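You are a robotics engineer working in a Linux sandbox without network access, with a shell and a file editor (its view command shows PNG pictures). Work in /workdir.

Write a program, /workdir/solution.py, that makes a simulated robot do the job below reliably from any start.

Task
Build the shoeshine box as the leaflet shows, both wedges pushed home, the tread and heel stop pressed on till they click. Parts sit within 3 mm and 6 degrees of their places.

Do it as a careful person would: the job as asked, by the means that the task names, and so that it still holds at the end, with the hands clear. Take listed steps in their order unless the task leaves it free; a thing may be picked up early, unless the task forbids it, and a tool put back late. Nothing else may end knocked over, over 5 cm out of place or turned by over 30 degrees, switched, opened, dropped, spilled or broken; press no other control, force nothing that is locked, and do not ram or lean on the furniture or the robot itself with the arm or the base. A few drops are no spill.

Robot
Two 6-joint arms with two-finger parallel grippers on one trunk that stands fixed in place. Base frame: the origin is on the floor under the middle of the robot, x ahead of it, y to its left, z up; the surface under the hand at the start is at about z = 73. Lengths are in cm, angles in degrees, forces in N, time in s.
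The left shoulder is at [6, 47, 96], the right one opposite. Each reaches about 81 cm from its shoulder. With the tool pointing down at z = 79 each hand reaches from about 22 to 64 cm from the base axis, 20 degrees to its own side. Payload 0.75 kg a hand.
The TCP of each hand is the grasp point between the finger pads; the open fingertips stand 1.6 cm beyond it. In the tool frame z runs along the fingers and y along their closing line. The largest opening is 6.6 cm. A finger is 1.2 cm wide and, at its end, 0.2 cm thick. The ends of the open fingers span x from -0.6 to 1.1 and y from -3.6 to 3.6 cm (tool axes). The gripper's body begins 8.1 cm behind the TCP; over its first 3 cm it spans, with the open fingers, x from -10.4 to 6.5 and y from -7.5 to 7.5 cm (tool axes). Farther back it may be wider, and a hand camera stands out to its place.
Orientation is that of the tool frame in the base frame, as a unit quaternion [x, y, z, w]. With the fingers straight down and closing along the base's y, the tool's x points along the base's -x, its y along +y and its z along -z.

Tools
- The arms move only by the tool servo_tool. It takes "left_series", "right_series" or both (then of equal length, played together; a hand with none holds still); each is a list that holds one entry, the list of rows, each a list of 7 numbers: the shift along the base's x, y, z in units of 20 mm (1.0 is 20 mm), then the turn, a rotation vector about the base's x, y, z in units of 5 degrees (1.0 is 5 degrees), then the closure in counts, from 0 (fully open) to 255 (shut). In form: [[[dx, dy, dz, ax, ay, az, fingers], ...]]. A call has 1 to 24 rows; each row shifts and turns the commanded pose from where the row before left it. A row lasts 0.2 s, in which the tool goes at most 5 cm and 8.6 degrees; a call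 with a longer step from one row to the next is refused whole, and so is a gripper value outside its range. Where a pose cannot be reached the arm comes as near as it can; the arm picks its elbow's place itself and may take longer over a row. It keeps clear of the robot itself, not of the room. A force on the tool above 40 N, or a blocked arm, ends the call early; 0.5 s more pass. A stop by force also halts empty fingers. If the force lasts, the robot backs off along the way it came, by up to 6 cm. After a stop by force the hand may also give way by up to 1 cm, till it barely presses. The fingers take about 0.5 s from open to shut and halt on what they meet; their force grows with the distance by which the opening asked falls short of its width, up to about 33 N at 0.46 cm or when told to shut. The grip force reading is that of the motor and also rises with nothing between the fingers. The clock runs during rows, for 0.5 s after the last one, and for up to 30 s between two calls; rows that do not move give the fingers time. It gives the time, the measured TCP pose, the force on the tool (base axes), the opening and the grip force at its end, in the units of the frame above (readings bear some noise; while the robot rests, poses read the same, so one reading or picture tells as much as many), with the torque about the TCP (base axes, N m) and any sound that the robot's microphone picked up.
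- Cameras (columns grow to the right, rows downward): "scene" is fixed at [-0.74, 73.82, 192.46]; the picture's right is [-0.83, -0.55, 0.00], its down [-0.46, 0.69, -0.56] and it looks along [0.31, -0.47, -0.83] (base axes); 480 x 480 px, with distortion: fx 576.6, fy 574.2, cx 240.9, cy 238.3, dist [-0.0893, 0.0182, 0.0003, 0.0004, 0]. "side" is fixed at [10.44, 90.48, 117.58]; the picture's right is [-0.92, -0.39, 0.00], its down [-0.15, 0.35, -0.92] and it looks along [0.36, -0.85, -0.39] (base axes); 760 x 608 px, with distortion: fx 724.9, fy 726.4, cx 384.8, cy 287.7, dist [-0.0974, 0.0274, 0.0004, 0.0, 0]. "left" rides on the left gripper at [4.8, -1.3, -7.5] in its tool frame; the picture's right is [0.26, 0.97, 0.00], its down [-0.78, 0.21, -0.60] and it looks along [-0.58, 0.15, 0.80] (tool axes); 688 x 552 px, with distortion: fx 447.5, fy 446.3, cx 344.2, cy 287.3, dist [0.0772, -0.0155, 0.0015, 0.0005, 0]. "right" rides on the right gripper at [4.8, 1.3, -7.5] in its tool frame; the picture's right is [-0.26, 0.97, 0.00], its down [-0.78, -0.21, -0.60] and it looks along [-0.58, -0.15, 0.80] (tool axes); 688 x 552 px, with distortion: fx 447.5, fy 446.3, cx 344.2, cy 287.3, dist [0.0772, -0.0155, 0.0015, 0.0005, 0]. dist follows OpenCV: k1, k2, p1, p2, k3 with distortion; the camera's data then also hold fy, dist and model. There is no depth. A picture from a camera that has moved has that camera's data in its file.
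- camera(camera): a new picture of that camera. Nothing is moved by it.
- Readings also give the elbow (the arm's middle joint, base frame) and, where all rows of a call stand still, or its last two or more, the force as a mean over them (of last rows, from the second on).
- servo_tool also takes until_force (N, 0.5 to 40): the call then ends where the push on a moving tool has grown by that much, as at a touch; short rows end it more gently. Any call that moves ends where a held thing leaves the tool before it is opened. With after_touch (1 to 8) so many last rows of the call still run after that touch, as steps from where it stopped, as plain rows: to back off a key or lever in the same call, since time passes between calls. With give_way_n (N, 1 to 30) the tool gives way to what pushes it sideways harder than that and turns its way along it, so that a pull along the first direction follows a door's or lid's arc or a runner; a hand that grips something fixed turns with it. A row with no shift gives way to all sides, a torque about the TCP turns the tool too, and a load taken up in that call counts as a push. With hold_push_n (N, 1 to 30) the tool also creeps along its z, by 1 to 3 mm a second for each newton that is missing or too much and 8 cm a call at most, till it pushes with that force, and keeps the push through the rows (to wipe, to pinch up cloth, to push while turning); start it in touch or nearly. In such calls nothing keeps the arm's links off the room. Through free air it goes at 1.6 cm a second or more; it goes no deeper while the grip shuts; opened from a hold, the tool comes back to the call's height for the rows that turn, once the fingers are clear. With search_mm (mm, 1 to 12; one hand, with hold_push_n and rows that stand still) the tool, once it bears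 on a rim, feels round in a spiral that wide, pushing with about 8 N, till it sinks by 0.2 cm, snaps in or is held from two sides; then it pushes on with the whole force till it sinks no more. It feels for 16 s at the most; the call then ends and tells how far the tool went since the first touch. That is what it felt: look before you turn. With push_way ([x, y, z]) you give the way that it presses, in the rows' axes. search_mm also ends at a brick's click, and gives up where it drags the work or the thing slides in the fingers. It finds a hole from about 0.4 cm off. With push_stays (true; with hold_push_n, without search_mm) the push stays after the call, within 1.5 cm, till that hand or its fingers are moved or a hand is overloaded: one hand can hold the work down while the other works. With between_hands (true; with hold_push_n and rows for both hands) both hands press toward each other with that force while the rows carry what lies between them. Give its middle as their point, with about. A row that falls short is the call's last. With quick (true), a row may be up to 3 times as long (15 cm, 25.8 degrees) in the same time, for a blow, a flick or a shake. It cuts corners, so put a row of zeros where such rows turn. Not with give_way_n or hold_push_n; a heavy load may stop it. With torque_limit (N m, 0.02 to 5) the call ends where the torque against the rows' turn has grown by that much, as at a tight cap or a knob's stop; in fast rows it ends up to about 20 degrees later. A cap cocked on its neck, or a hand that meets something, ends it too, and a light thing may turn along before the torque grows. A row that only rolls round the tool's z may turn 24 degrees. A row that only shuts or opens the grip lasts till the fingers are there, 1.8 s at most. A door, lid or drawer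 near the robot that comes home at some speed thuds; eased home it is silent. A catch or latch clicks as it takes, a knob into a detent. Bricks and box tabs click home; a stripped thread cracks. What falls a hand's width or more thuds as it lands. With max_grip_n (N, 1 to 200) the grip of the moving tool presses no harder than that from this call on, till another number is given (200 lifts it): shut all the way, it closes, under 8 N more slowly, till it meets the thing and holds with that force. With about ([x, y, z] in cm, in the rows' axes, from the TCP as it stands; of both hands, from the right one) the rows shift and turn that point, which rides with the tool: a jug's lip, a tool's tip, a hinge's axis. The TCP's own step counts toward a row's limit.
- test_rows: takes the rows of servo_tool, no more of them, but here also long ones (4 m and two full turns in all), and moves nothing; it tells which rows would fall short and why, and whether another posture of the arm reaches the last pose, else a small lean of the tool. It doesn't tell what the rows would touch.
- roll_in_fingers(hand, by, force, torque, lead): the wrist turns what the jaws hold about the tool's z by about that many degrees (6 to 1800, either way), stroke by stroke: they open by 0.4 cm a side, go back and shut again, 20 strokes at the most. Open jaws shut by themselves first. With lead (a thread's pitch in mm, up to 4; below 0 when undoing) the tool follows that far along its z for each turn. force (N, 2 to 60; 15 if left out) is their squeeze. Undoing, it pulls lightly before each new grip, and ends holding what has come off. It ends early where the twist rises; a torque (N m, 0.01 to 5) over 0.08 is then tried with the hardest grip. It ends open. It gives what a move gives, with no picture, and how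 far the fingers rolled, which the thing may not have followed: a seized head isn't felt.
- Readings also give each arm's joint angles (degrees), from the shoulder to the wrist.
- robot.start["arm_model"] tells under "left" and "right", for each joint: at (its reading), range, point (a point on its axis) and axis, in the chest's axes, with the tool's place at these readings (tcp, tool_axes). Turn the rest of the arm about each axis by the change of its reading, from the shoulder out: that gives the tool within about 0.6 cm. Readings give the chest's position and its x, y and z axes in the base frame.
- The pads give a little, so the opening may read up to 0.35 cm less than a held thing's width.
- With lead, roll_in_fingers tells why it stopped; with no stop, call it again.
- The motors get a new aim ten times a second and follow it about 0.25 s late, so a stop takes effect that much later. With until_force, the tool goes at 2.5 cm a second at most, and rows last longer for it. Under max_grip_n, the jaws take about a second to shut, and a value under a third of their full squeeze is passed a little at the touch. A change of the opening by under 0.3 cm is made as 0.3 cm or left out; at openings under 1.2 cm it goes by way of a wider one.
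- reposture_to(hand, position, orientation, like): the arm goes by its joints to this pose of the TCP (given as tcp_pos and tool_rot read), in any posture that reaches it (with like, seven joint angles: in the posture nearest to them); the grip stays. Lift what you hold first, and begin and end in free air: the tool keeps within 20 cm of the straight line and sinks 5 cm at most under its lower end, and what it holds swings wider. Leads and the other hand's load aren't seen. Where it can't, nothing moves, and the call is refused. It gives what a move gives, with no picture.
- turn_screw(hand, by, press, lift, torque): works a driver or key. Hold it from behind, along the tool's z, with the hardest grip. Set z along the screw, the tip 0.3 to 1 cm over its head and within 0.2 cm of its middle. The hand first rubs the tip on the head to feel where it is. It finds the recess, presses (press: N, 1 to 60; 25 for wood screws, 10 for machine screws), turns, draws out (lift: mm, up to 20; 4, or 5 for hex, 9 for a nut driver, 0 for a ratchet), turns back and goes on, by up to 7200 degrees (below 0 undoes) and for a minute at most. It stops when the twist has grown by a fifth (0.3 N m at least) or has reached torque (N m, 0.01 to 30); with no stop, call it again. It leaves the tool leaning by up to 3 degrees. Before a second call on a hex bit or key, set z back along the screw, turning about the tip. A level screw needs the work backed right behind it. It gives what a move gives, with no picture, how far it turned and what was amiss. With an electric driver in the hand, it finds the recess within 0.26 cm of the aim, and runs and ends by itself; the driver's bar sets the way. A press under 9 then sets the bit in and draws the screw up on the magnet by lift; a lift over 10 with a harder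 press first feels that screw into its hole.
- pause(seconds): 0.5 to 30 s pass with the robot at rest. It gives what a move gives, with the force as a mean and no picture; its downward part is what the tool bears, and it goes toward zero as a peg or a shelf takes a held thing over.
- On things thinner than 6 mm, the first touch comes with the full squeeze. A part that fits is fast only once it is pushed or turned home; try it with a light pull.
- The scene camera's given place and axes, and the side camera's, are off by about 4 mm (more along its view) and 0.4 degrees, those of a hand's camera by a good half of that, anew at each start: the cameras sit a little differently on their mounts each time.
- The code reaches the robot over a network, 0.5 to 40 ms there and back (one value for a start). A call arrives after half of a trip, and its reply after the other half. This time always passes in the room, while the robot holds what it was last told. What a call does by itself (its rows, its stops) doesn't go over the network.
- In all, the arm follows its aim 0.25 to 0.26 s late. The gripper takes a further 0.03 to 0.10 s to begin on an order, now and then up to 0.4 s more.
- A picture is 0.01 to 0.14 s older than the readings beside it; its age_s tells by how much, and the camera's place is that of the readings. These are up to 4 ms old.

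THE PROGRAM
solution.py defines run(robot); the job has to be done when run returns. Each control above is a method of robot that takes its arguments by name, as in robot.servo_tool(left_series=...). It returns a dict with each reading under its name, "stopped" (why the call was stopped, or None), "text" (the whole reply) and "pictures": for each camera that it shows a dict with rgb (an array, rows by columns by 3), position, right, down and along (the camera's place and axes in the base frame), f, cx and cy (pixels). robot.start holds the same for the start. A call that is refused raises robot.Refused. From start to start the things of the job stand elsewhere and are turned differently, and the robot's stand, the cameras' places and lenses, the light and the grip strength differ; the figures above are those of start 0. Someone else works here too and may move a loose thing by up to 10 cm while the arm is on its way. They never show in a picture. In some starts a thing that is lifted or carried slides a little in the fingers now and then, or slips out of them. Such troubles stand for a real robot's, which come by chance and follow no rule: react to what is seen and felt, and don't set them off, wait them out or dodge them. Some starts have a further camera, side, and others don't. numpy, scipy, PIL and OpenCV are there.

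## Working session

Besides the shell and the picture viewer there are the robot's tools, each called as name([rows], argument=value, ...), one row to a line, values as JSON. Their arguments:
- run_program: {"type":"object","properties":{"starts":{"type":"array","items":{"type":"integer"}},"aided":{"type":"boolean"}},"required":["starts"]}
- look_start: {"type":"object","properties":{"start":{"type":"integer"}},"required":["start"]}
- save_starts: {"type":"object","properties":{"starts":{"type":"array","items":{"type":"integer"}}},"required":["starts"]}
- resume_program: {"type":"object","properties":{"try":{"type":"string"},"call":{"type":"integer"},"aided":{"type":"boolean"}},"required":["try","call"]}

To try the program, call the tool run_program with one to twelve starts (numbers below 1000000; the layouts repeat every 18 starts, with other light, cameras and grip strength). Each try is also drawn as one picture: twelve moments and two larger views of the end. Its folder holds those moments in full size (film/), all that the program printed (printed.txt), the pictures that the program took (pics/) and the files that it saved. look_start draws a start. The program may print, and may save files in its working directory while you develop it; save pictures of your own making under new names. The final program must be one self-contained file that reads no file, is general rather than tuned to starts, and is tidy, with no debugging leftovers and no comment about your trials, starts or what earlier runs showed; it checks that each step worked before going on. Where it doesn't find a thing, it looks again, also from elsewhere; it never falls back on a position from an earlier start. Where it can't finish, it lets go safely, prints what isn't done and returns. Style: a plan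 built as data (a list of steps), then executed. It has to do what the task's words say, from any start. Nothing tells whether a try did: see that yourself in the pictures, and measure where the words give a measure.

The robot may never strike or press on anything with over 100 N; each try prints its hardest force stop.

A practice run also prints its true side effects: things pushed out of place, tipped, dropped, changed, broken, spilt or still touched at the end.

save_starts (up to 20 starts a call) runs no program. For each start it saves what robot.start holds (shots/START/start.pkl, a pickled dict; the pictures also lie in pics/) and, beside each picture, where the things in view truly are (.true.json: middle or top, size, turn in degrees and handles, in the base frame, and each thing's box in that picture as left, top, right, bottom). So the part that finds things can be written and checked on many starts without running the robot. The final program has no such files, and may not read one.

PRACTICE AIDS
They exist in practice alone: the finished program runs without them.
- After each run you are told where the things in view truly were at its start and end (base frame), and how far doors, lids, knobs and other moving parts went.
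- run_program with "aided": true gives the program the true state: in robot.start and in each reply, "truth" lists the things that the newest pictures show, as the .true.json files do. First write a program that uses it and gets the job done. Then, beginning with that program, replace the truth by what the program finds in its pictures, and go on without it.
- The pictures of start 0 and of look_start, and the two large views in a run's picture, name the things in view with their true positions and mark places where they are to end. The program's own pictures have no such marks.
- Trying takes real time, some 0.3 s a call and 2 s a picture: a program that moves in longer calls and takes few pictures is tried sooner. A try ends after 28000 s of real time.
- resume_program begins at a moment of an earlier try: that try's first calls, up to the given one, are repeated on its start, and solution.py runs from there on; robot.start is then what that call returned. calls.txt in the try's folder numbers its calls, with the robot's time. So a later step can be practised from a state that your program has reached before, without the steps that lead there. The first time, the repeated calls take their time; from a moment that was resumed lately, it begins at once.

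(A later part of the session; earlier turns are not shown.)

View /tmp/a.png

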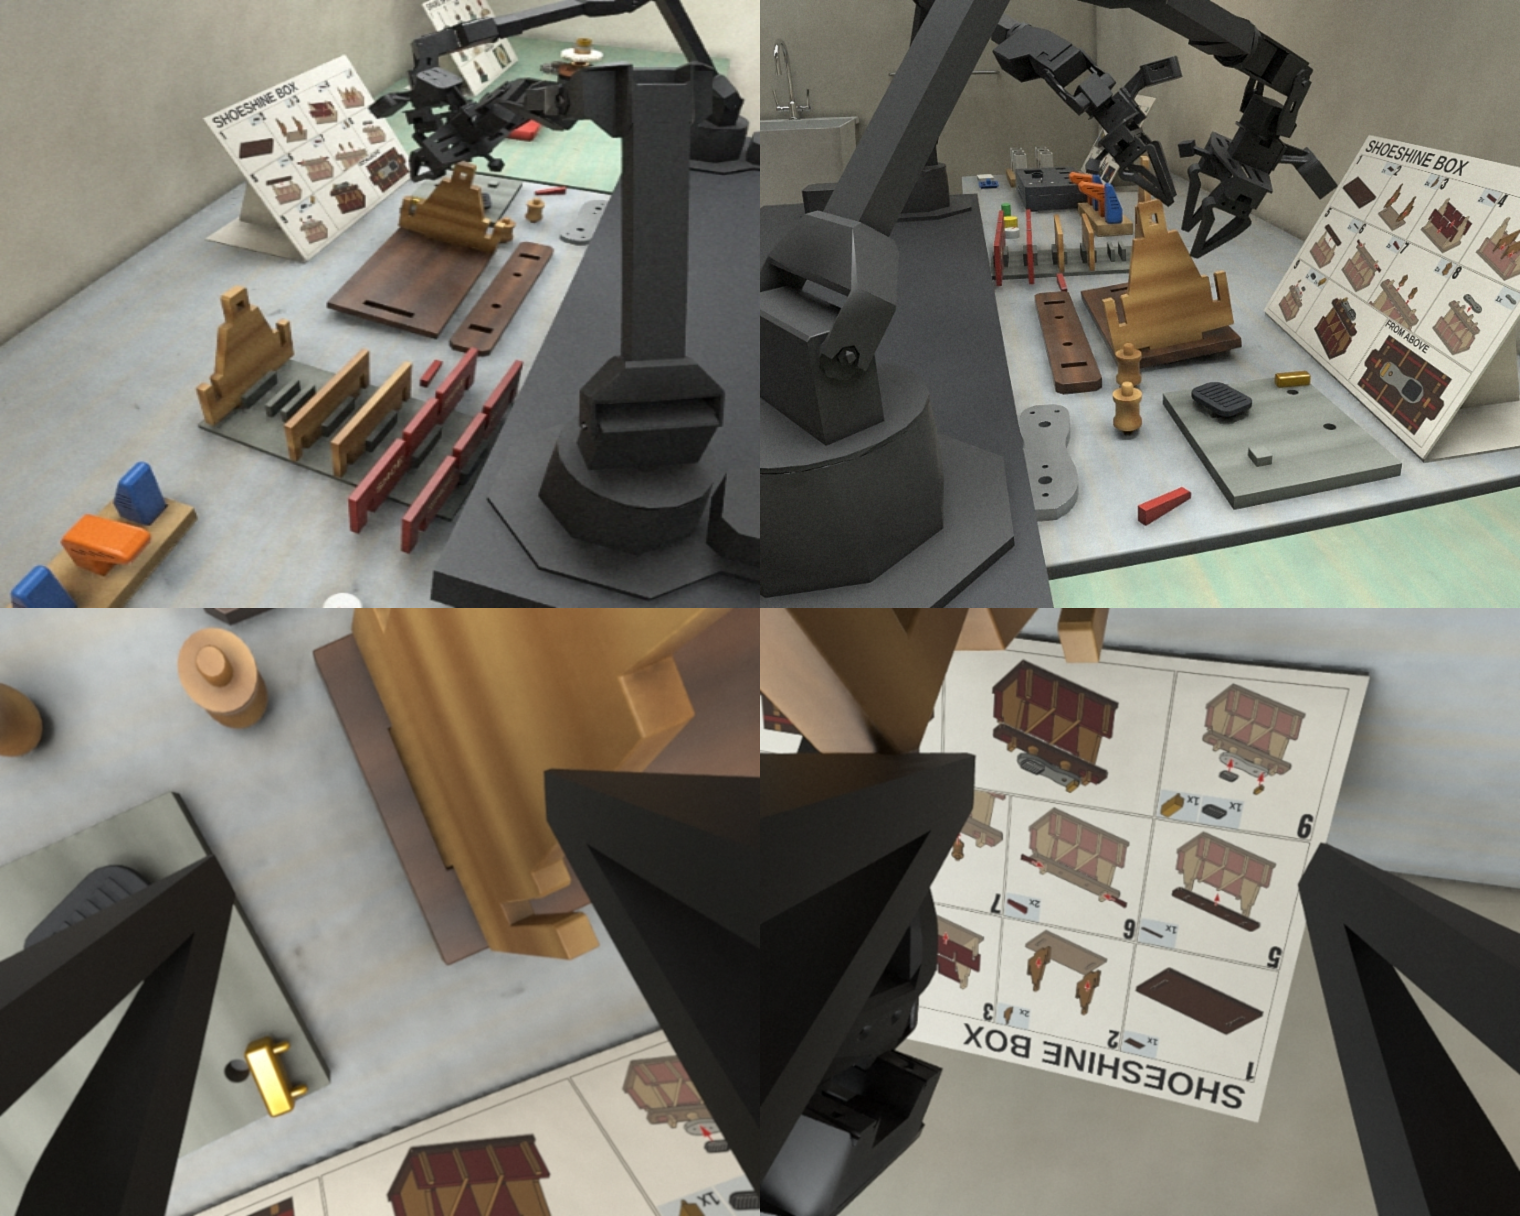

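```bash
cd /workdir && cat > /tmp/t1.py <<'E'
exec(open('/workdir/dev/lab.py').read())
shop=ck('021_start32',489); arm=shop.arms[0]; L=logof('021_start32'); A=aims_of(L)
a=A[487]['left']; end=shop.built(END)[0]
q0=readq(L[487][2],'left'); print(q0, arm.trim)
for row in L[488][1]['left_series'][0]:
    a=nudged(a,np.array(row[:6])*ROW_UNITS); q=arm.nominal.solve(a)+(0.2,1.2,-0.3,-0.4,0.6,0.4)
    tool=arm.linkage.forward(q); balls=placed(tool,hand_balls('left',6.6)); d=end.distance(balls[:,:3])-balls[:,3]
    print(q,tool[:3,3],d.min().round(2),balls[d.argmin(),:3],shop.scene.room(arm,q[None],6.6,shop.scene.things))
E
python /tmp/t1.py; grep -n "def distance" -A22 src/10_parts.py | head -80
```

```text
[ 48.    38.24  59.91  33.31  57.37 127.29] [-0.14  0.17 -0.44 -0.37  0.22  0.24]
[ 49.35  36.64  61.39  29.31  56.74 123.01] [39.97 -5.19 95.75] 2.38 [43.33 -6.18 94.49] [2.38]
[ 50.33  36.27  62.87  25.27  55.88 118.64] [39.74 -4.79 94.82] 1.71 [43.12 -6.01 93.82] [1.71]
[ 51.31  35.91  64.36  21.24  55.03 114.27] [39.53 -4.38 93.97] 1.08 [42.65 -6.33 93.45] [1.08]
[ 52.29  35.54  65.85  17.2   54.17 109.91] [39.34 -3.98 93.21] 0.42 [42.31 -6.18 92.85] [0.42]
[ 53.27  35.17  67.33  13.17  53.32 105.54] [39.16 -3.58 92.53] -0.1 [41.6  -6.49 92.44] [-0.1]
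[ 54.25  34.8   68.82   9.14  52.47 101.17] [38.99 -3.19 91.93] -0.2 [41.28 -6.44 91.94] [-0.2]
[55.23 34.44 70.3   5.1  51.62 96.81] [38.83 -2.83 91.41] -0.16 [40.64 -6.4  92.07] [-0.16]
[56.21 34.07 71.79  1.07 50.77 92.44] [38.68 -2.49 90.97] -0.15 [39.85 -6.4  92.18] [-0.15]
[56.7  33.9  72.49 -0.93 50.39 90.23] [38.6  -2.34 90.78] -0.09 [39.51 -6.34 91.91] [-0.09]
[57.19 33.7  73.27 -2.97 49.92 88.07] [38.52 -2.2  90.6 ] 0.13 [39.44 -6.12 91.01] [0.13]
[57.68 33.53 73.98 -4.96 49.54 85.86] [38.44 -2.07 90.45] 0.29 [39.13 -6.05 90.77] [0.29]
[58.17 33.34 74.76 -7.   49.07 83.71] [38.36 -1.94 90.3 ] 0.44 [39.24 -5.82 92.08] [0.44]
[58.66 33.16 75.46 -8.99 48.68 81.49] [38.27 -1.83 90.18] 0.62 [39.06 -5.71 91.12] [0.62]
[ 59.15  32.97  76.25 -11.03  48.22  79.34] [38.18 -1.72 90.06] 0.78 [39.64 -5.47 92.02] [0.78]
[ 59.65  32.8   76.95 -13.03  47.83  77.13] [38.09 -1.64 89.97] 0.73 [39.27 -5.52 91.85] [0.73]
[ 60.13  32.6   77.73 -15.06  47.37  74.97] [37.99 -1.55 89.87] 0.8 [38.88 -5.56 91.66] [0.8]
[ 60.63  32.43  78.44 -17.06  46.98  72.76] [37.89 -1.49 89.81] 1.03 [38.48 -5.6  91.49] [1.03]
[ 61.12  32.24  79.22 -19.09  46.52  70.61] [37.78 -1.44 89.74] 1.2 [37.92 -5.24 88.9 ] [1.2]
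[ 61.61  32.06  79.93 -21.09  46.13  68.4 ] [37.66 -1.4  89.7 ] 1.23 [37.62 -5.17 88.73] [1.23]
[ 62.1   31.87  80.7  -23.12  45.67  66.24] [37.54 -1.37 89.66] 1.22 [37.8  -5.18 88.85] [1.22]
[ 62.59  31.7   81.42 -25.12  45.28  64.03] [37.4  -1.36 89.64] 1.29 [37.48 -5.15 88.7 ] [1.29]
[ 63.08  31.51  82.19 -27.15  44.83  61.87] [37.26 -1.35 89.61] 1.46 [37.16 -5.11 88.54] [1.46]
[ 63.57  31.33  82.91 -29.14  44.44  59.67] [37.11 -1.37 89.61] 1.67 [36.83 -5.07 88.39] [1.67]
[ 64.06  31.14  83.68 -31.17  43.98  57.51] [36.95 -1.39 89.6 ] 1.87 [36.5  -5.02 88.24] [1.87]
48:    def distance(self, points):
49-        """Signed distance of points given in the frame of the part."""
50-        p = carry(inverse(self.pose), points)
51-        cell = np.round((p[:, :2] - self.corner) / GRAIN).astype(int)
52-        kept = np.clip(cell, 0, np.array(self.field.shape[::-1]) - 1)
53-        flat = self.field[kept[:, 1], kept[:, 0]] + np.abs(cell - kept).max(1) * GRAIN
54-        tall = np.maximum(self.low - p[:, 2], p[:, 2] - self.high)
55-        outside = np.hypot(np.maximum(flat, 0), np.maximum(tall, 0))
56-        return outside + np.minimum(np.maximum(flat, tall), 0) - self.radius
57-
58-    def hides(self, eye, points):
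59-        """Which of the points the prism hides from the eye, all in the frame of the part."""
60-        back = inverse(self.pose)
61-        eye = carry(back, eye)
62-        rays = carry(back, points) - eye + 1e-9
63-        walls = np.sort((self.box[None] - eye) / rays[:, None], 1)
64-        enter, leave = np.maximum(walls[:, 0].max(1), 0), np.minimum(walls[:, 1].min(1), 1)
65-        hidden = enter < leave
66-        ray = rays[hidden, :2]
67-        a, b = self.starts - eye[:2], self.ends - eye[:2]
68-        side_a, side_b = (ray[:, :1] * c[:, 1] - ray[:, 1:] * c[:, 0] for c in (a, b))
69-        crossing = (side_a > 0) != (side_b > 0)
70-        where = (a[:, 0] * b[:, 1] - a[:, 1] * b[:, 0]) / np.where(crossing, side_b - side_a, 1)
--
122:    def distance(self, points):
123-        return np.min([prism.distance(points) for prism in self.prisms], 0)
124-
125-    def resting(self, rotation, height=TABLE):
126-        """The pose with this turn in which it lies at a height, its middle over the origin."""
127-        place = -rotation @ self.middle
128-        return frame(rotation, (place[0], place[1], height - (self.hull @ rotation[2]).min()))
129-
130-
131-SOLE = [(-9.2, 0.95), (-8.9, 1.55), (-8.5, 2.0), (-8, 2.3), (-7, 2.53), (-6, 2.6), (-5, 2.6), (-4, 2.53), (-3, 2.35),
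132-        (-2, 2.1), (-1, 2.0), (0, 2.05), (1, 2.2), (2, 2.45), (3, 2.7), (4, 2.85), (5, 2.9), (6, 2.8), (7, 2.5),
133-        (8, 1.95), (9.2, 0.9)]
134-TREAD_END = [(1.9, -2.2), (2.5, -2.04), (2.94, -1.6), (3.1, -1.0), (3.1, 1.0), (2.94, 1.6), (2.5, 2.04), (1.9, 2.2)]
135-
136-FLOOR = Kind("floor", [Prism([oblong(28, 16), oblong(1.32, 7.15, 11.5), oblong(1.32, 7.15, -11.5)], 0, 1.7)], "brown")
137-END = Kind("end board", board(
138-    [(3.35, -1.2), (3.5, -1.05), (3.5, 0), (8, 0), (8, 7), *notch(6.2, 1.0, 7, -3.55), (4.75, 7),
139-     (2.75, 13.5), (1.5, 13.5), (1.5, 17.4), (1.2, 17.7)], 1.2, [oblong(1.1, 1.36, 0, 15.53)]), "tan", (0, 90), count=2)
140-SIDE = Kind("side board", board(
141-    [*notch(11.5, 1.32, 0, 3.5), (14, 0), (14, 7), *notch(3.8, 1.0, 7, -3.5)], 0.9), "red", (0, 90, 180), count=2)
142-DIVIDER = Kind("divider", board([*notch(6.2, 1.0, 0, 3.5), (8, 0), (8, 7)], 0.9), "tan", (0, 90, 180), count=2)
143-BRIDGE = Kind("bridge", [Prism(
144-    [mirrored([(15.7, -2.75), (16.5, -1.95), (16.5, 1.95), (15.7, 2.75)]), oblong(1.4, 3.15, 11.5),
--
182:    def distance(self, points):
183-        return self.kind.distance(carry(inverse(self.pose), points))
184-
185-    @property
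186-    def skin(self):
187-        return carry(self.pose, self.kind.skin)
188-
189-
190-def stocked_rack():
191-    """The rack with the six boards that stand in it at first."""
192-    return [Thing(kind, at(0, y, 0.8) @ kind.resting(np.eye(3))) for kind, y in SLOTS] + [Thing(RACK, at(z=TABLE))]
```

```bash
cd /workdir
cat > /tmp/t1.py <<'E'
exec(open('/workdir/dev/lab.py').read())
import json
for s in range(18):
    T={}
    for f in glob.glob(f'shots/{s}/**/*.true.json',recursive=True):
        d=json.load(open(f)); d=d['things'] if isinstance(d,dict) and 'things' in d else d
        for t in d: T.setdefault((t['name'],tuple(np.round(t.get('centre',t.get('top',[0]))))),t)
    for n,kw,r in readlog(f'runs/{srun(s)}/log.pkl'):
        for t in r.get('truth',[]): T.setdefault((t['name'],tuple(np.round(t.get('centre',t.get('top',[0]))))),t)
    T=list(T.values())
    if s==0: print([t for t in T if t['name'] not in NAMES][:3])
    kit=np.vstack([t.skin for t in true_things(T)])[:,:2]
    kit=np.vstack([kit,kit*(0,1)+(22,0)]); hull=cv2.convexHull(kit.astype(np.float32))
    out=[]
    for t in T:
        if t['name'] in NAMES or 'centre' not in t: continue
        c=np.array(t['centre']); sz=np.array(t['size']); R=turn(Z,t['yaw'])
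        P=np.array([c+R@(sz/2*(a,b,0)) for a in np.linspace(-1,1,9) for b in np.linspace(-1,1,9)])
        d=min(-cv2.pointPolygonTest(hull,(float(p[0]),float(p[1])),True) for p in P)
        if d<22: out.append((round(d,1),t['name'],round(c[2]+sz[2]/2-73,1),np.round(c[:2]).tolist()))
    print(s,sorted(out)[:7])
E
python /tmp/t1.py
```

```text
[{'name': 'timer knob', 'centre': [29.5, 63.0, 73.9], 'size': [3.4, 3.4, 1.8], 'yaw': -40.0, 'tilt': 0, 'foot_top_z': [73.0, 74.8]}, {'name': 'leaflet', 'centre': [75.7, -12.3, 86.3], 'size': [42.0, 19.3, 26.5], 'yaw': -96.0, 'tilt': 0, 'foot_top_z': [73.0, 99.5]}]
0 [(9.4, 'leaflet', np.float64(26.6), [76.0, -12.0]), (10.3, 'timer knob', np.float64(1.8), [30.0, 63.0])]
1 [(8.3, 'timer knob', np.float64(1.8), [34.0, 58.0]), (8.5, 'blue shoe nozzle', np.float64(11.2), [56.0, 55.0])]
2 [(3.2, 'timer knob', np.float64(1.8), [30.0, 48.0]), (4.7, 'blue shoe nozzle', np.float64(11.2), [52.0, 45.0]), (10.1, 'orange boot nozzle', np.float64(10.6), [49.0, 52.0]), (11.6, 'yellow cap', np.float64(2.5), [30.0, 56.0])]
3 [(3.1, 'timer knob', np.float64(1.8), [40.0, 48.0]), (5.7, 'blue shoe nozzle', np.float64(11.2), [62.0, 45.0]), (11.6, 'yellow cap', np.float64(2.5), [40.0, 56.0])]
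4 [(5.2, 'leaflet', np.float64(26.6), [74.0, -13.0]), (6.7, 'timer knob', np.float64(1.8), [30.0, 63.0])]
5 [(3.0, 'timer knob', np.float64(1.8), [34.0, 58.0]), (3.9, 'blue shoe nozzle', np.float64(11.2), [56.0, 55.0])]
6 [(3.4, 'timer knob', np.float64(1.8), [30.0, 53.0]), (4.8, 'blue shoe nozzle', np.float64(11.2), [52.0, 50.0]), (9.5, 'orange boot nozzle', np.float64(10.6), [49.0, 57.0])]
7 [(3.5, 'timer knob', np.float64(1.8), [30.0, 53.0]), (9.6, 'blue shoe nozzle', np.float64(11.2), [52.0, 50.0]), (11.9, 'yellow cap', np.float64(2.5), [30.0, 61.0])]
8 [(4.4, 'timer knob', np.float64(1.8), [34.0, 48.0]), (6.3, 'blue shoe nozzle', np.float64(11.2), [56.0, 45.0]), (11.6, 'orange boot nozzle', np.float64(10.6), [54.0, 52.0]), (12.8, 'yellow cap', np.float64(2.5), [34.0, 56.0])]
9 [(2.2, 'leaflet', np.float64(26.6), [73.0, -15.0]), (6.6, 'timer knob', np.float64(1.8), [30.0, 63.0])]
10 [(9.0, 'timer knob', np.float64(1.8), [34.0, 58.0]), (12.2, 'blue shoe nozzle', np.float64(11.2), [56.0, 55.0])]
11 [(5.3, 'blue shoe nozzle', np.float64(11.2), [52.0, 50.0]), (6.9, 'timer knob', np.float64(1.8), [30.0, 53.0]), (15.3, 'yellow cap', np.float64(2.5), [30.0, 61.0])]
12 [(4.5, 'timer knob', np.float64(1.8), [30.0, 48.0]), (5.6, 'blue shoe nozzle', np.float64(11.2), [52.0, 45.0]), (10.8, 'orange boot nozzle', np.float64(10.6), [49.0, 52.0]), (12.9, 'yellow cap', np.float64(2.5), [30.0, 56.0])]
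13 [(5.0, 'timer knob', np.float64(1.8), [40.0, 63.0])]
14 [(-3.5, 'leaflet', np.float64(26.6), [66.0, -16.0]), (10.1, 'blue shoe nozzle', np.float64(11.2), [46.0, 60.0])]
15 [(-0.1, 'leaflet', np.float64(26.6), [73.0, -16.0]), (7.8, 'blue shoe nozzle', np.float64(11.2), [52.0, 60.0]), (8.9, 'timer knob', np.float64(1.8), [30.0, 63.0])]
16 [(6.4, 'timer knob', np.float64(1.8), [30.0, 53.0]), (8.5, 'blue shoe nozzle', np.float64(11.2), [52.0, 50.0]), (12.8, 'orange boot nozzle', np.float64(10.6), [49.0, 57.0])]
17 [(1.9, 'leaflet', np.float64(26.6), [71.0, -13.0]), (5.0, 'timer knob', np.float64(1.8), [30.0, 58.0]), (8.8, 'blue shoe nozzle', np.float64(11.2), [52.0, 55.0])]
```

```bash
cd /workdir && cat /tmp/det2.py; cat /tmp/dry.py | head -60; cat /tmp/dryall.sh; cat /tmp/ed.py
```

```text
exec(open('/workdir/dev/lab.py').read())
note=lambda *a:None
def err(t,T):
    best=(99,99)
    for o in T:
        if o.kind is t.kind:
            e=(np.linalg.norm(t.middle-o.middle),min(apart(t.pose@tw,o.pose)[1] for tw in t.kind.twins))
            if e[0]+abs(e[1])/10<best[0]+abs(best[1])/10: best=e
    return best
for s in eval(sys.argv[1]):
    cal={h:Linkage(h) for h in SIDES}; V,truth=load(srun(s),cal); T=true_things(truth); t0=time.process_time()
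    shop=object.__new__(Workshop); shop.scene=Scene(); shop.rig=types.SimpleNamespace(calibration=cal)
    shop.understand(V); known=shop.scene.things
    E=[(t.kind.name,*np.round(err(t,T),2).tolist()) for t in known]
    print(s,len(known),'t %.0f'%(time.process_time()-t0),[e for e in E if e[1]>.9 or abs(e[2])>8],[k.name for k in KINDS.values() if k.colour and sum(t.kind is k for t in known)<k.count],flush=True)
    pickle.dump([(t.kind.name,t.pose) for t in known],open(f'/tmp/det{s}.pkl','wb'))
    S=shop.scene.surroundings; pickle.dump((S.edge,S.top,S.field),open(f'/tmp/sur{s}.pkl','wb'))
exec(open('/workdir/dev/lab.py').read())
class Dry(Workshop):
    def __init__(s,k):
        s.scene=Scene(); cal={h:Linkage(h) for h in SIDES}; s.arms=[Arm(h,cal) for h in SIDES]
        s.site,s.reserved=None,[]
        s.scene.things=[Thing(KINDS[n],p) for n,p in pickle.load(open(f'/tmp/det{k}.pkl','rb'))]
        S=s.scene.surroundings=object.__new__(Surroundings); S.edge,S.top,S.field=pickle.load(open(f'/tmp/sur{k}.pkl','rb'))
        for a in s.arms: a.q=PARK.copy(); a.opening=6.6
        s.rig=types.SimpleNamespace(follow=s.follow,grip=lambda *a:0,settle=lambda *a,**k:0,slide=lambda *a,**k:0,line=lambda arm,g,*a:arm.solve(g[None]),reply={'left_wrist_force':0,'right_wrist_force':0},other=lambda a:s.arms[a is s.arms[0]])
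    def follow(s,arm,path,dwell=0):
        assert np.isfinite(path).all(); arm.q=path[-1]
        if arm.held: arm.held.pose=arm.tool@arm.grasp
    def inspect(s,t,*a):
        if t.kind is TREAD and t.pose[2,2]<0: t.pose=at(*t.middle[:2],t.skin[:,2].min()-73,heading(t.pose))@TREAD.resting(turn(X,20))
        if t.kind is HEEL and .2<-t.pose[2,2]<.6:
            t.pose=at(*t.middle[:2],0,heading(t.pose))@HEEL.resting(turn(X,90*np.sign(t.pose[2,1])))
    def travel(s,*a): pass
    def reach_for(s,arm,t,g): arm.q=arm.solve(t.pose@g.pose); arm.held=t; arm.grasp=inverse(g.pose)
    take=reach_for
    def let_go(s,arm): arm.held=None
    def set_down(s,arm,pose): arm.held.pose=pose; arm.held=None
OUT=[]
def note(*w):
    if w[0]==' grasp': OUT.append('%s:%s %.0f'%(w[1][0].upper(),w[2][:4],w[3]))
    elif w[0]=='site':
        t='site %s %.0f'%(w[2].round(1),w[3])
        if t not in OUT: OUT.append(t); OUT.append('%.0f'%w[1])
    elif w[0]==' drag': OUT.append('drag %s %.0f/%d'%(w[1][0],w[2],w[3]))
    elif w[0]==' rake': OUT.append('RAKE '+w[1][:4]+' top'*bool(w[3][2]))
    elif w[0]==' direct': OUT.append('(%.0f|%.0f)'%(w[1],w[3]))
def plot(shop,k):
    im=np.full((290,600,3),255,np.uint8); f=lambda P:np.c_[(55-P[:,1])*5,(72-P[:,0])*5].astype(np.int32)
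    xs=72-np.arange(290)/5; ys=55-np.arange(600)/5; G=np.stack([*np.meshgrid(xs,ys,indexing='ij'),np.full((290,600),73.5)],-1)
    im[table_plan([],shop.scene.surroundings.top)(G)<0]=225; im[shop.scene.surroundings.distance(G)<0]=(200,200,240)
    for t in sorted(shop.scene.things,key=lambda t:t.middle[2]):
        c={'brown':(60,80,130),'red':(0,0,220),'tan':(80,170,220),'grey':(170,170,170),'black':(0,0,0),'brass':(0,220,220),None:(120,200,120)}[t.kind.colour]
        cv2.fillConvexPoly(im,cv2.convexHull(f(t.skin)),(250,180,180) if t.kind is FOOTREST else c)
    for t in shop.reserved[::3]: cv2.polylines(im,[cv2.convexHull(f(t.skin))],True,(255,0,0),1)
    cv2.putText(im,str(k),(5,20),0,.7,(0,0,0),2); cv2.rectangle(im,(0,0),(599,289),(0,0,0)); cv2.imwrite(f'/tmp/dry{k}.png',im)
    with open(f'/tmp/dry{k}.pkl','wb') as o: pickle.dump(([(t.kind.name,t.pose,t.seat is not None and [q is t.seat for q in SEATS[t.kind]].index(True)+1) for t in shop.scene.things],shop.site,[t.pose for t in shop.reserved]),o)
def failed(k):
    shop=Dry(k); T,shop.site,R=pickle.load(open(f'/tmp/dry{k}.pkl','rb')); shop.reserved=[Thing(FLOOR,p) for p in R]
    shop.scene.things=[Thing(KINDS[n],p,SEATS[KINDS[n]][i-1] if i else None) for n,p,i in T]; return shop
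for k in eval(sys.argv[1]):
    shop=Dry(k); OUT.clear(); t0=time.process_time()
    try:
        lay_floor(shop); OUT.append('||')
        for kind in list(SEATS)[1:]:
            for seat in SEATS[kind]:
                pose,shifts=approach(kind,target(shop,kind,seat))
                part=min(shop.needed(kind), key=lambda thing: min(best_transfer(shop, thing, pose, shifts).cost, 50)+ 0.05 * np.linalg.norm(thing.middle - pose[:3, 3]))
                tr=bring_within_reach(shop,part,pose,shifts); pick_up(shop,part,tr,pose); tr.arm.held=None; part.pose=target(shop,kind,seat); part.seat=seat
    except Trouble as e: OUT.append('FAIL '+str(e)); plot(shop,k)
    print(k,'t%.0f'%(time.process_time()-t0),', '.join(OUT),flush=True)
timeout 570 python /tmp/dry.py "$1" > /tmp/d0.txt 2>&1 & timeout 570 python /tmp/dry.py "$2" > /tmp/d1.txt 2>&1; wait; cat /tmp/d0.txt /tmp/d1.txt
def sub(f,a,b,c=1):
    import glob
    f=glob.glob('/workdir/src/'+f+'*')[0] if '/' not in f else f
    s=open(f).read(); assert a in s,(f,a); open(f,'w').write(s.replace(a,b) if c==0 else s.replace(a,b,c))

def block(f,start,end,new):
    import glob
    f=glob.glob('/workdir/src/'+f+'*')[0]; s=open(f).read(); a=s.index(start); b=s.index(end,a) if end else len(s)
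    open(f,'w').write(s[:a]+new+s[b:])
```

```bash
cd /workdir && cp -r src /tmp/src_ctx10 && python - <<'E'
exec(open('/tmp/ed.py').read())
sub('25','(230, 430, 90)','(230, 470, 90)')
sub('25','''HUES = {"red": (-12, 17, 0.25, 9), "brown": (15, 43, 0.09, 0.55), "tan": (42, 67, 0.22, 0.85), "brass": (66, 95, 0.3, 9)}''',
'''HUES = {"red": (-12, 17, 0.25, 9), "brown": (15, 43, 0.09, 0.55), "tan": (42, 67, 0.22, 0.85), "brass": (66, 95, 0.3, 9),
        "gaudy": (-190, 190, 0.45, 9)}''')
sub('25','if thing.kind.colour == colour and view','if colour in (thing.kind.colour, "gaudy") and view')
sub('25','''        grid = np.stack(np.meshgrid(*map''','''        gaudy = Atlas(views, "gaudy", white, things)
        spots = np.argwhere(np.dstack([gaudy.level(k) for k in range(0, 45, 3)]) > 0.6)
        spots = MAP_CORNER + CELL * spots[:, (1, 0, 2)] * (1, 1, 3)
        points = np.vstack([points, spots[(inside(spots) < -1.5) & (spots[:, 0] > 22)]])
        grid = np.stack(np.meshgrid(*map''')
E
cat > /tmp/sur.py <<'E'
exec(open('/workdir/dev/lab.py').read())
note=lambda *a:None
import json
ims=[]
for s in eval(sys.argv[1]):
    V,T,cal,pairs=survey_of(s); things=[Thing(KINDS[n],p) for n,p in pickle.load(open(f'/tmp/det{s}.pkl','rb'))]
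    # det poses are in a slightly different gauge; use the truth-fitted ones
    t0=time.process_time(); S=Surroundings(V,pairs,T,whites(V)); dt=time.process_time()-t0
    H=(S.field<-1.4).sum(2).astype(float)   # height
    im=cv2.applyColorMap((np.clip(H/20,0,1)*255).astype(np.uint8),cv2.COLORMAP_JET)[::-1,::-1][20:100,10:160]
    im=cv2.resize(im,None,fx=3,fy=3,interpolation=cv2.INTER_NEAREST); f=lambda P:np.c_[(89.5-10-P[:,1])*3,(109.5-20-P[:,0])*3].astype(np.int32)
    for t in T: cv2.polylines(im,[cv2.convexHull(f(t.skin))],True,(255,255,255),1)
    for fn in glob.glob(f'/workdir/shots/{s}/**/*.true.json',recursive=True)+[None]:
        d=json.load(open(fn)) if fn else load(srun(s))[1]; d=d['things'] if isinstance(d,dict) and 'things' in d else d
        for t in d:
            if t['name'] not in NAMES and 'centre' in t and t['size'][2]>5:
                c=np.array(t['centre']); sz=np.array(t['size']); R=turn(Z,t['yaw'])
                cv2.polylines(im,[f(np.array([c+R@(sz/2*(a,b,0)) for a,b in((1,1),(1,-1),(-1,-1),(-1,1))]))],True,(0,0,0),1)
    cv2.imwrite(f'/tmp/sur{s}.png',label(im,s)); print(s,round(dt,1),flush=True)
E
ls /tmp/cal*.pkl | wc -l; (python /tmp/sur.py "range(0,9)" > /tmp/s0.txt 2>&1 &  python /tmp/sur.py "range(9,18)" > /tmp/s1.txt 2>&1; wait); cat /tmp/s0.txt /tmp/s1.txt; python - <<'E'
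import cv2,numpy as np
ims=[cv2.imread(f'/tmp/sur{s}.png') for s in range(18)]
cv2.imwrite('/tmp/a.png',np.vstack([np.hstack(ims[k:k+3]) for k in range(0,18,3)]))
E
```

```text
18
0 2.4
1 2.0
2 2.2
3 2.2
4 2.3
5 2.3
6 2.2
7 2.2
8 2.3
9 2.4
10 2.0
11 2.2
12 2.2
13 2.3
14 2.2
15 2.3
16 2.2
17 2.2
```

View /tmp/a.png

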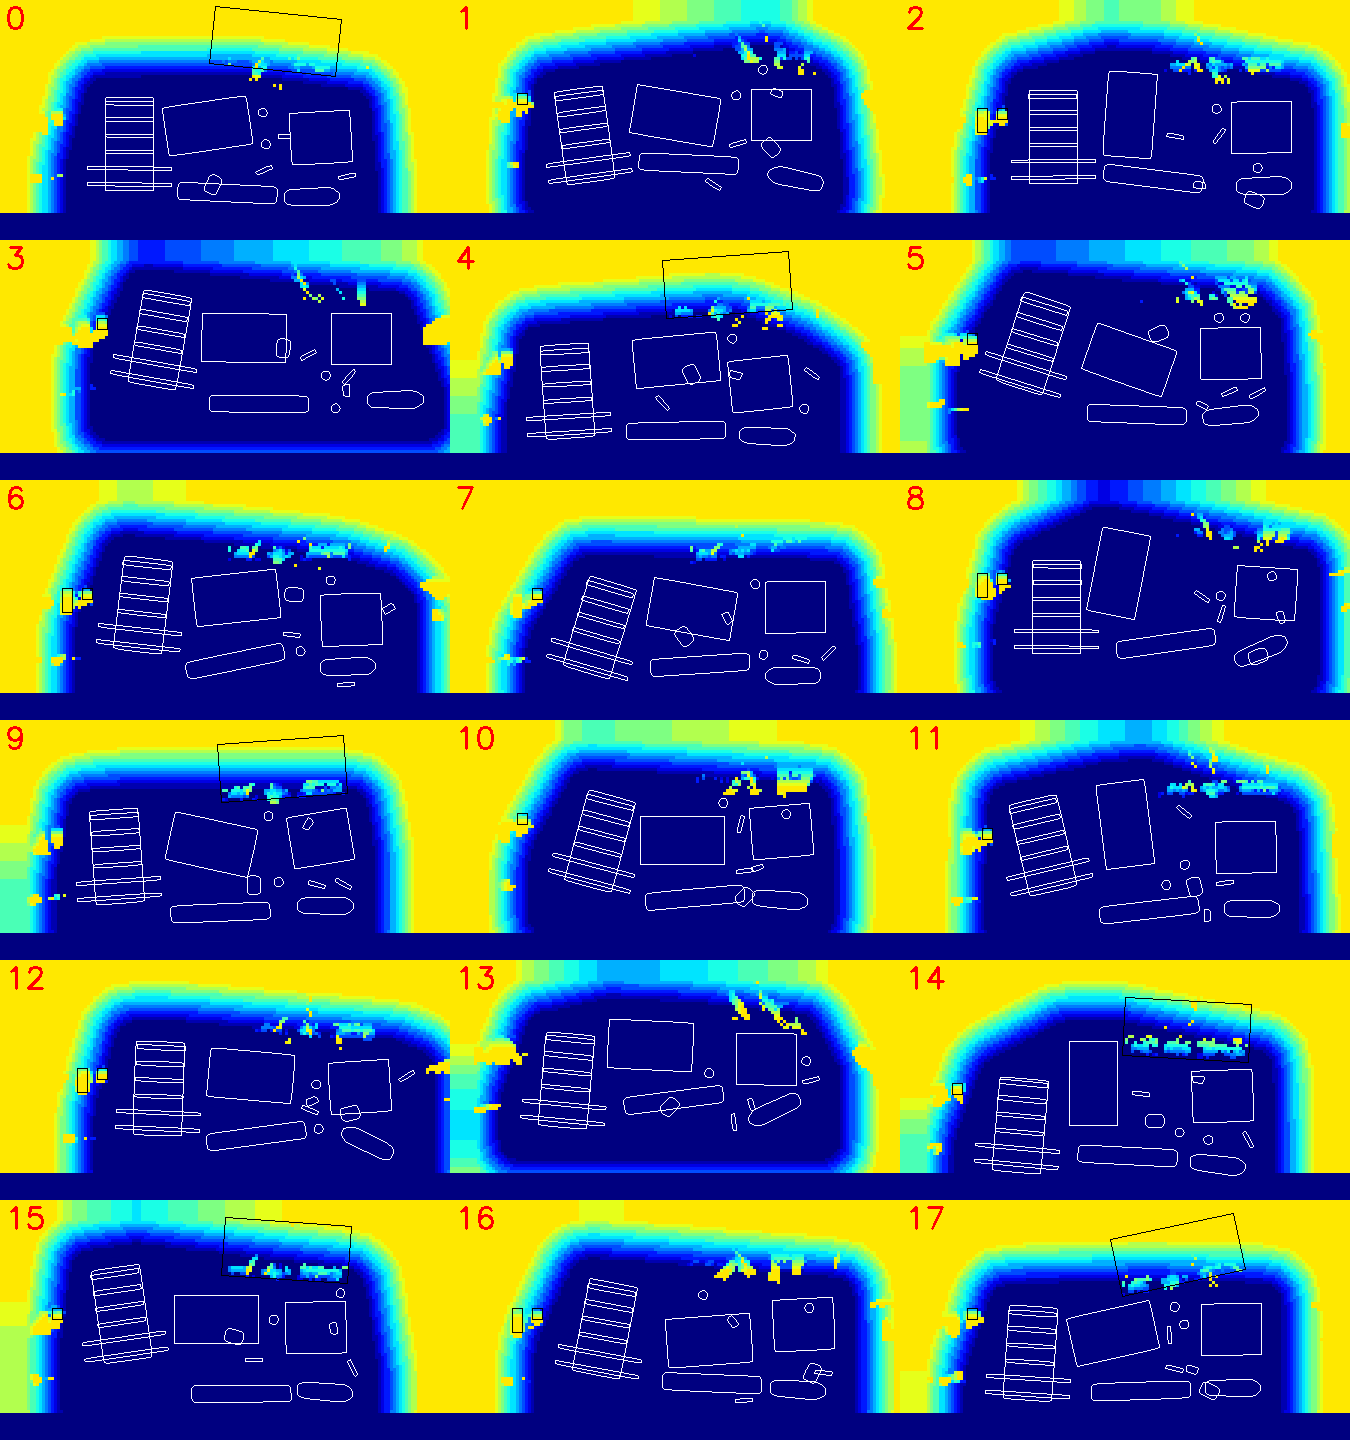

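```bash
cd /workdir && cat > /tmp/t1.py <<'E'
exec(open('/workdir/dev/lab.py').read())
for run in sorted(glob.glob('runs/02[01]_start*')):
    L=readlog(run+'/log.pkl'); leaf=[t for n,kw,r in L for t in r.get('truth',[]) if t['name']=='leaflet']
    if not leaf: continue
    t=leaf[0]; R=turn(Z,t['yaw']); sz=np.array(t['size']); c=np.array(t['centre'])
    if (R@Y)[0]<0: R=R@turn(Z,180)
    P=np.array([c+R@(sz/2*(a,b,b)) for a in np.linspace(-1,1,43) for b in np.linspace(-1,1,33)])
    shop=ck(os.path.basename(run),10000); tree=cKDTree(P); out=[]; A=aims_of(L)
    for i,(n,kw,r) in enumerate(L):
        if n=='servo_tool':
            for arm in shop.arms:
                h=arm.side
                if h+'_series' in kw and i>50:
                    qs=[readq(r,h)]
                    if A.get(i) and A[i][h] is not None:
                        a=A[i][h]
                        for row in kw[h+'_series'][0][::-1]:
                            a=nudged(a,-np.array(row[:6])*ROW_UNITS); qs.append(arm.nominal.solve(a)+(0,1.2,0,0,0,0))
                    qs=np.array(qs); qs=qs[np.isfinite(qs).all(1)]
                    B=placed(arm.linkage.forward(qs),hand_balls(h,6.6)).reshape(-1,4); d=tree.query(B[:,:3])[0]-B[:,3]; out.append((d.min().round(1),i,h,B[d.argmin(),:3].round(0)))
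    out.sort(key=lambda o:o[0]); print(run[-11:],c,out[:3])
E
python /tmp/t1.py | sed 's/np.float64//g; s/array//g'
```

```text
020_start18 [ 75.7 -12.3  86.3] [((7.4), 116, 'right', ([ 59., -16.,  76.])), ((7.4), 118, 'right', ([ 58., -16.,  75.])), ((7.5), 119, 'right', ([ 59., -16.,  76.]))]
020_start20 [ 74.7 -29.5  86.3] [((7.9), 1152, 'right', ([ 58., -29.,  77.])), ((8.0), 1153, 'right', ([ 58., -28.,  76.])), ((8.2), 1150, 'right', ([ 58., -29.,  76.]))]
020_start22 [ 74.5 -13.   86.3] [((12.0), 62, 'left', ([54.,  9., 80.])), ((12.4), 64, 'left', ([53.,  8., 80.])), ((13.0), 370, 'right', ([ 54., -30.,  84.]))]
020_start23 [ 80.1 -20.2  86.3] [((8.0), 116, 'right', ([61., -8., 74.])), ((8.0), 117, 'right', ([61., -8., 75.])), ((8.1), 118, 'right', ([61., -8., 74.]))]
020_start24 [ 72.4 -17.   86.3] [((8.7), 347, 'right', ([ 57., -24.,  85.])), ((9.0), 349, 'right', ([ 57., -24.,  86.])), ((11.2), 262, 'right', ([ 56., -22.,  88.]))]
020_start25 [ 73.7 -20.6  86.3] [((10.4), 608, 'left', ([52.,  1., 78.])), ((10.8), 609, 'left', ([52.,  1., 79.])), ((10.9), 610, 'left', ([52.,  1., 79.]))]
020_start26 [ 80.4 -32.8  86.3] [((10.0), 189, 'right', ([ 61., -12.,  74.])), ((10.0), 190, 'right', ([ 61., -11.,  74.])), ((10.0), 191, 'right', ([ 61., -11.,  74.]))]
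021_start27 [ 73.2 -14.7  86.3] [((3.5), 964, 'right', ([ 61., -12.,  75.])), ((3.9), 963, 'right', ([ 61., -12.,  76.])), ((3.9), 965, 'right', ([ 61., -12.,  76.]))]
021_start28 [ 78.8 -23.1  86.3] [((5.7), 1055, 'right', ([ 64., -14.,  76.])), ((5.8), 1056, 'right', ([ 64., -14.,  76.])), ((5.8), 1057, 'right', ([ 64., -14.,  76.]))]
021_start29 [ 73.4 -28.3  86.3] [((0.6), 651, 'right', ([ 63., -15.,  73.])), ((1.0), 649, 'right', ([ 63., -15.,  74.])), ((1.1), 652, 'right', ([ 64., -15.,  74.]))]
021_start30 [ 74.  -26.2  86.3] [((9.6), 58, 'right', ([ 54., -24.,  80.])), ((9.9), 60, 'right', ([ 54., -24.,  81.])), ((10.0), 57, 'right', ([ 54., -25.,  81.]))]
021_start32 [ 66.2 -16.2  86.3] [((5.7), 95, 'right', ([ 55., -17.,  86.])), ((6.2), 370, 'right', ([ 53., -22.,  85.])), ((6.4), 316, 'right', ([ 53., -22.,  85.]))]
021_start33 [ 72.6 -16.1  86.3] [((2.1), 931, 'right', ([ 61., -30.,  75.])), ((2.2), 932, 'right', ([ 61., -31.,  76.])), ((2.3), 930, 'right', ([ 61., -30.,  76.]))]
021_start34 [ 77.2 -20.8  86.3] [((7.3), 923, 'right', ([61., -5., 76.])), ((7.5), 922, 'right', ([61., -6., 76.])), ((7.5), 924, 'right', ([61., -6., 76.]))]
021_start35 [ 71.3 -13.1  86.3] [((4.1), 972, 'right', ([ 57., -12.,  75.])), ((4.3), 973, 'right', ([ 58., -11.,  76.])), ((4.4), 971, 'right', ([ 57., -12.,  75.]))]
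```

```bash
cd /workdir && bash dev/cut.sh 021_start32 735 760 "hint\|found\|scan" 200; grep -A12 "^put in the side board no. 2" runs/021_start32/out.txt | head -16 | cut -c1-150; cat > /tmp/t1.py <<'E'
exec(open('/workdir/dev/lab.py').read())
L=logof('021_start32'); A=aims_of(L); shop=ck('021_start32',756); arm=shop.arms[0]
for i in range(756,768):
    n,kw,r=L[i]
    if n=='servo_tool' and any('out of reach' in k for k in r):
        print(i,r['text']); a=A[i-1]['left'] if A.get(i-1) else None
        k=i-1
        while k not in A: k-=1
        a=A[k]['left']
        for row in kw['left_series'][0]:
            a=nudged(a,np.array(row[:6])*ROW_UNITS); q=arm.nominal.solve(a); print(q,a[:3,3],a[:3,2],shop.scene.room(arm,q[None],6.6,[]))
E
python /tmp/t1.py; grep -n "STAND" -A3 src/10_parts.py
```

```text
 742 fit 4 | end board 3 533 0.69 [-0.02 -0.02 -0. 0.07 -0.01 0.16] | side board 1 446 0.78 [-0.01 0.02 -0.09 0.19 -0.36 0.25]
 742 fit 4 | side board 1 451 0.78 [-0. -0. 0. 0.01 -0.02 0. ]
 742 MISFIT side board [-0. 0.04 -0.02 -0. 0.02 -0.06] [-0.11 -0.09 0.06]
 742 ==== checkpoint put in the side board no. 2 clock 1701.3 cpu 214
 754 direct inf stop 9.68 [55.52 25.34 73. ]
 754 grasp left side board 9.58 0.9 [-0.05 -0.61 -0.79] [-0. -0.61 -0.79] [1.47 44.4 81.75 48.6 62.47 66.88]
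 756 fit 1 | side board 1 95 0.86 [0.07 0.06 -0.06 -0.04 0.15 -0.03]
put in the side board no. 2: the left arm stopped: left hand out of reach, approached as far as the arm can
put in the side board no. 2: the left arm stopped: left hand out of reach, approached as far as the arm can
 763 Traceback (most recent call last):
  File "solution.py", line 1868, in reach_for
    rig.settle(arm, backed(goal, 0.5), within=(0.12, 0.12, 0.2), step=0.7, tries=3)
    ~~~~~~~~~~^^^^^^^^^^^^^^^^^^^^^^^^^^^^^^^^^^^^^^^^^^^^^^^^^^^^^^^^^^^^^^^^^^^^^
  File "solution.py", line 1308, in settle
    self.slide(arm, goal, step)
    ~~~~~~~~~~^^^^^^^^^^^^^^^^^
  File "solution.py", line 1302, in slide
    self.follow(arm, self.line(arm, goal, step), dwell=2)
    ~~~~~~~~~~~^^^^^^^^^^^^^^^^^^^^^^^^^^^^^^^^^^^^^^^^^^
  File "solution.py", line 1292, in follow
    raise Trouble(f"the {arm.side} arm stopped: {short}")
--
put in the side board no. 2: the left arm stopped: left hand out of reach, approached as far as the arm can
 829 Traceback (most recent call last):
763 clock: 1749.0
left_tcp_pos: [23.1, 48.49, 83.54]
left_tool_rot: [-0.656, 0.67, -0.25, -0.239]
left_wrist_force: [6.5, 4.9, 7.9]
left_torque: [-0.1, 0.78, -0.35]
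left_opening: 1.77
left_finger_force: 0.0
left_joint angles: [-40.5, 5.0, 0.0, 147.7, 34.8, 61.1, 21.9]
left_elbow: [12.51, 52.61, 125.41]
left hand out of reach, approached as far as the arm can: row 1 (row 1: the arm would meet the robot's body; short by 0.6 cm and 0.0 degrees)
right_tcp_pos: [30.49, -49.34, 108.76]
right_tool_rot: [0.045, 0.998, -0.007, 0.047]
right_wrist_force: [0.6, -0.1, 0.0]
right_torque: [0.01, 0.06, 0.01]
right_opening: 6.6
right_finger_force: 0.0
right_joint angles: [-5.1, -24.7, 0.0, 109.1, -0.5, 90.2, 0.0]
right_elbow: [-1.1, -46.41, 125.71]
left joints allow a turn about the tool's z of: [180.0, -10.0]
chest position: [0.02, 0.01, 96.02]
chest axes: [[1.0, 0.0, 0.0], [0.0, 1.0, 0.0], [0.0, 0.0, 1.0]]
stops so far: 2, the hardest at 40 N
[-40.13   5.32 148.82  34.71  59.92  20.58] [22.57 48.1  83.12] [-0.   -0.65 -0.76] [-0.84]
[-39.82   6.46 149.2   35.32  58.57  19.73] [22.51 47.94 82.59] [-0.01 -0.65 -0.76] [-0.9]
[-39.5    7.64 149.56  35.97  57.22  18.85] [22.44 47.77 82.05] [-0.01 -0.65 -0.76] [-1.3]
[-39.17   8.85 149.89  36.67  55.88  17.92] [22.38 47.61 81.52] [-0.01 -0.65 -0.76] [-1.32]
[-39.17   8.85 149.89  36.67  55.88  17.92] [22.38 47.61 81.52] [-0.01 -0.65 -0.76] [-1.32]
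[-39.17   8.85 149.89  36.67  55.88  17.92] [22.38 47.61 81.52] [-0.01 -0.65 -0.76] [-1.32]
[-39.25   8.51 149.56  36.59  56.    18.  ] [22.6  47.82 81.63] [-0.   -0.64 -0.77] [-1.22]
```

```bash
cd /workdir && grep -n "STAND" -A2 src/*.py | head -20; cat > /tmp/t1.py <<'E'
exec(open('/workdir/dev/lab.py').read())
for run in sorted(glob.glob('runs/0[12]*_start*')):
    if not os.path.exists(run+'/log.pkl'): continue
    for i,(n,kw,r) in enumerate(readlog(run+'/log.pkl')):
        for k in r:
            if 'out of reach' in k:
                h=k.split()[0]; print(run[5:],i,h,r[h+'_tcp_pos'],readq(r,h).round(0),r[h+'_opening'],r[k][:150])
E
python /tmp/t1.py
```

```text
src/20_vision.py:6:STAND = Thing(PLATFORM, frame())
src/20_vision.py-7-
src/20_vision.py-8-
--
src/20_vision.py:62:        for thing in [STAND, *things]:
src/20_vision.py-63-            rays, centre = points[shown] - self.eye, thing.middle - self.eye
src/20_vision.py-64-            near = shown.copy()
--
src/20_vision.py:77:        hidden = STAND.kind.prisms[0].hides(self.eye, points)
src/20_vision.py-78-        for side, arm in self.arms.items():
src/20_vision.py-79-            hidden |= arm.hides(self.eye, points, side == self.side)
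--
src/40_planning.py:125:        for thing in [STAND, *things]:
src/40_planning.py-126-            if (thing.middle + thing.kind.reach > low).all() and (thing.middle - thing.kind.reach < high).all():
src/40_planning.py-127-                local = carry(inverse(thing.pose), centres)
013_start7 112 right [43.3, -6.61, 85.01] [  59.   39.   79.  -42.   57. -105.] 6.59 row 9 (row 9: the arm would meet the other arm; short by 0.8 cm and 2.0 degrees)
013_start9 75 right [28.2, -9.81, 83.33] [  51.   28.   96.   20.   60. -105.] 0.0 row 7 (row 7: the arm would meet the other arm; short by 2.4 cm and 6.0 degrees)
020_start21 153 right [46.57, -15.02, 75.0] [ 46.  41.  97. -48.  30. -88.] 2.53 row 1 (row 1: the arm can't take that pose from this posture; short by 0.0 cm and 3.0 degrees)
021_start32 763 left [23.1, 48.49, 83.54] [-40.   5. 148.  35.  61.  22.] 1.77 row 1 (row 1: the arm would meet the robot's body; short by 0.6 cm and 0.0 degrees)
021_start32 829 left [22.15, 48.3, 84.52] [ -41.    1.  149.   33.   63. -158.] 1.84 row 2 (row 2: the arm would meet the robot's body; short by 0.5 cm and 0.0 degrees)
021_start32 898 left [22.96, 48.58, 83.58] [-40.   4. 148.  34.  61.  22.] 1.77 row 1 (row 1: the arm would meet the robot's body; short by 0.5 cm and 0.0 degrees)
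021_start32 965 left [22.91, 48.24, 83.93] [ -40.    3.  148.   34.   61. -158.] 1.77 row 1 (row 1: the arm would meet the robot's body; short by 0.5 cm and 0.0 degrees)
```

```bash
cd /workdir && cat > /tmp/probe.py <<'E'
import pickle
def note(*a): pass
def run(robot):
    rig=Rig(robot); scene=Scene(); rnd=np.random.default_rng(1); out=[]
    for arm in rig.arms.values():
        rig.slide(arm, frame(arm.tool[:3, :3], (*arm.tool[:2, 3], ABOVE_ALL)), 2)
        rig.follow(arm, stepped(arm, [arm.q, PARK])); rig.anchor(arm)
    arm=rig.arms['left']
    while len(out)<700:
        R=turn(Z,rnd.uniform(0,360))@turn(Y,180-rnd.uniform(0,55))@turn(Z,rnd.uniform(0,360))
        tool=frame(R,(rnd.uniform(18,30),rnd.uniform(5,62),rnd.uniform(74.5,95)))
        q=arm.nominal.solve(tool); op=rnd.choice([1.8,6.6])
        if not np.isfinite(strain(q)): continue
        g=scene.room(arm,q[None],op,[])[0]
        if not -0.7<g<2.5: continue
        mid=shifted(tool,np.array([7,0,7.0]))
        if not np.isfinite(arm.nominal.solve(mid)).all(): continue
        c=int(255*(1-op/6.6))
        rows=[[*(twist_to(a,b)/ROW_UNITS).tolist(),c] for a,b in ((arm.aim,mid),(mid,tool))]
        try: r=robot.test_rows(left_series=[rows])
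        except robot.Refused as e: r={'text':'REFUSED '+str(e)}
        out.append((q,op,g,r['text']))
    pickle.dump(out,open('probe.pkl','wb'))
E
python dev/build.py /tmp/probe.py
```

```text
(no output)
```

run_program(starts=[0], aided=true)

```text
start 0: the program ran to its end; ended at 45 s after 706 calls; force stops 0; side effects: none; picture: runs/023_start0/film.png
truly, at the start (base frame, cm): box floor middle [47.6, 10.3, 73.8], turned -81.0 degrees; red side board middle [27.9, 36.3, 77.3], turned -90.0 degrees; red side board middle [33.3, 36.3, 77.3], turned -90.0 degrees; divider middle [38.7, 36.3, 77.3], turned -90.0 degrees; divider middle [44.1, 36.3, 77.3], turned -90.0 degrees; end board middle [49.5, 36.3, 83.2], turned -90.0 degrees; end board middle [54.9, 36.3, 83.2], turned -90.0 degrees; bridge board middle [25.3, 3.6, 73.7], turned -92.0 degrees; red wedge middle [32.8, -8.6, 73.8], turned -67.0 degrees; pillar middle [41.4, -9.1, 75.8], turned 8.0 degrees; red wedge middle [30.7, -36.2, 73.8], turned -79.0 degrees; pillar middle [52.0, -8.1, 75.8], turned 74.0 degrees; footrest middle [24.2, -24.6, 73.6], turned -88.0 degrees; brass heel stop middle [43.9, -15.4, 74.1], turned 90.0 degrees; rubber tread middle [27.9, 8.4, 74.5], turned 157.0 degrees; board stand middle [41.4, 36.3, 74.6], turned -90.0 degrees
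truly, at the end (base frame, cm): box floor middle [47.6, 10.3, 73.8], turned -81.0 degrees; red side board middle [27.9, 36.3, 77.3], turned -90.0 degrees; red side board middle [33.3, 36.3, 77.3], turned -90.0 degrees; divider middle [38.7, 36.3, 77.3], turned -90.0 degrees; divider middle [44.1, 36.3, 77.3], turned -90.0 degrees; end board middle [49.5, 36.3, 83.2], turned -90.0 degrees; end board middle [54.9, 36.3, 83.2], turned -90.0 degrees; bridge board middle [25.3, 3.6, 73.7], turned -92.0 degrees; red wedge middle [32.8, -8.6, 73.8], turned -67.0 degrees; pillar middle [41.4, -9.1, 75.8], turned 8.0 degrees; red wedge middle [30.7, -36.2, 73.8], turned -79.0 degrees; pillar middle [52.0, -8.1, 75.8], turned 74.0 degrees; footrest middle [24.2, -24.6, 73.6], turned -88.0 degrees; brass heel stop middle [43.9, -15.4, 74.1], turned 90.0 degrees; rubber tread middle [27.9, 8.4, 74.5], turned 157.0 degrees; timer knob middle [29.5, 63.0, 73.9], turned -40.0 degrees
```

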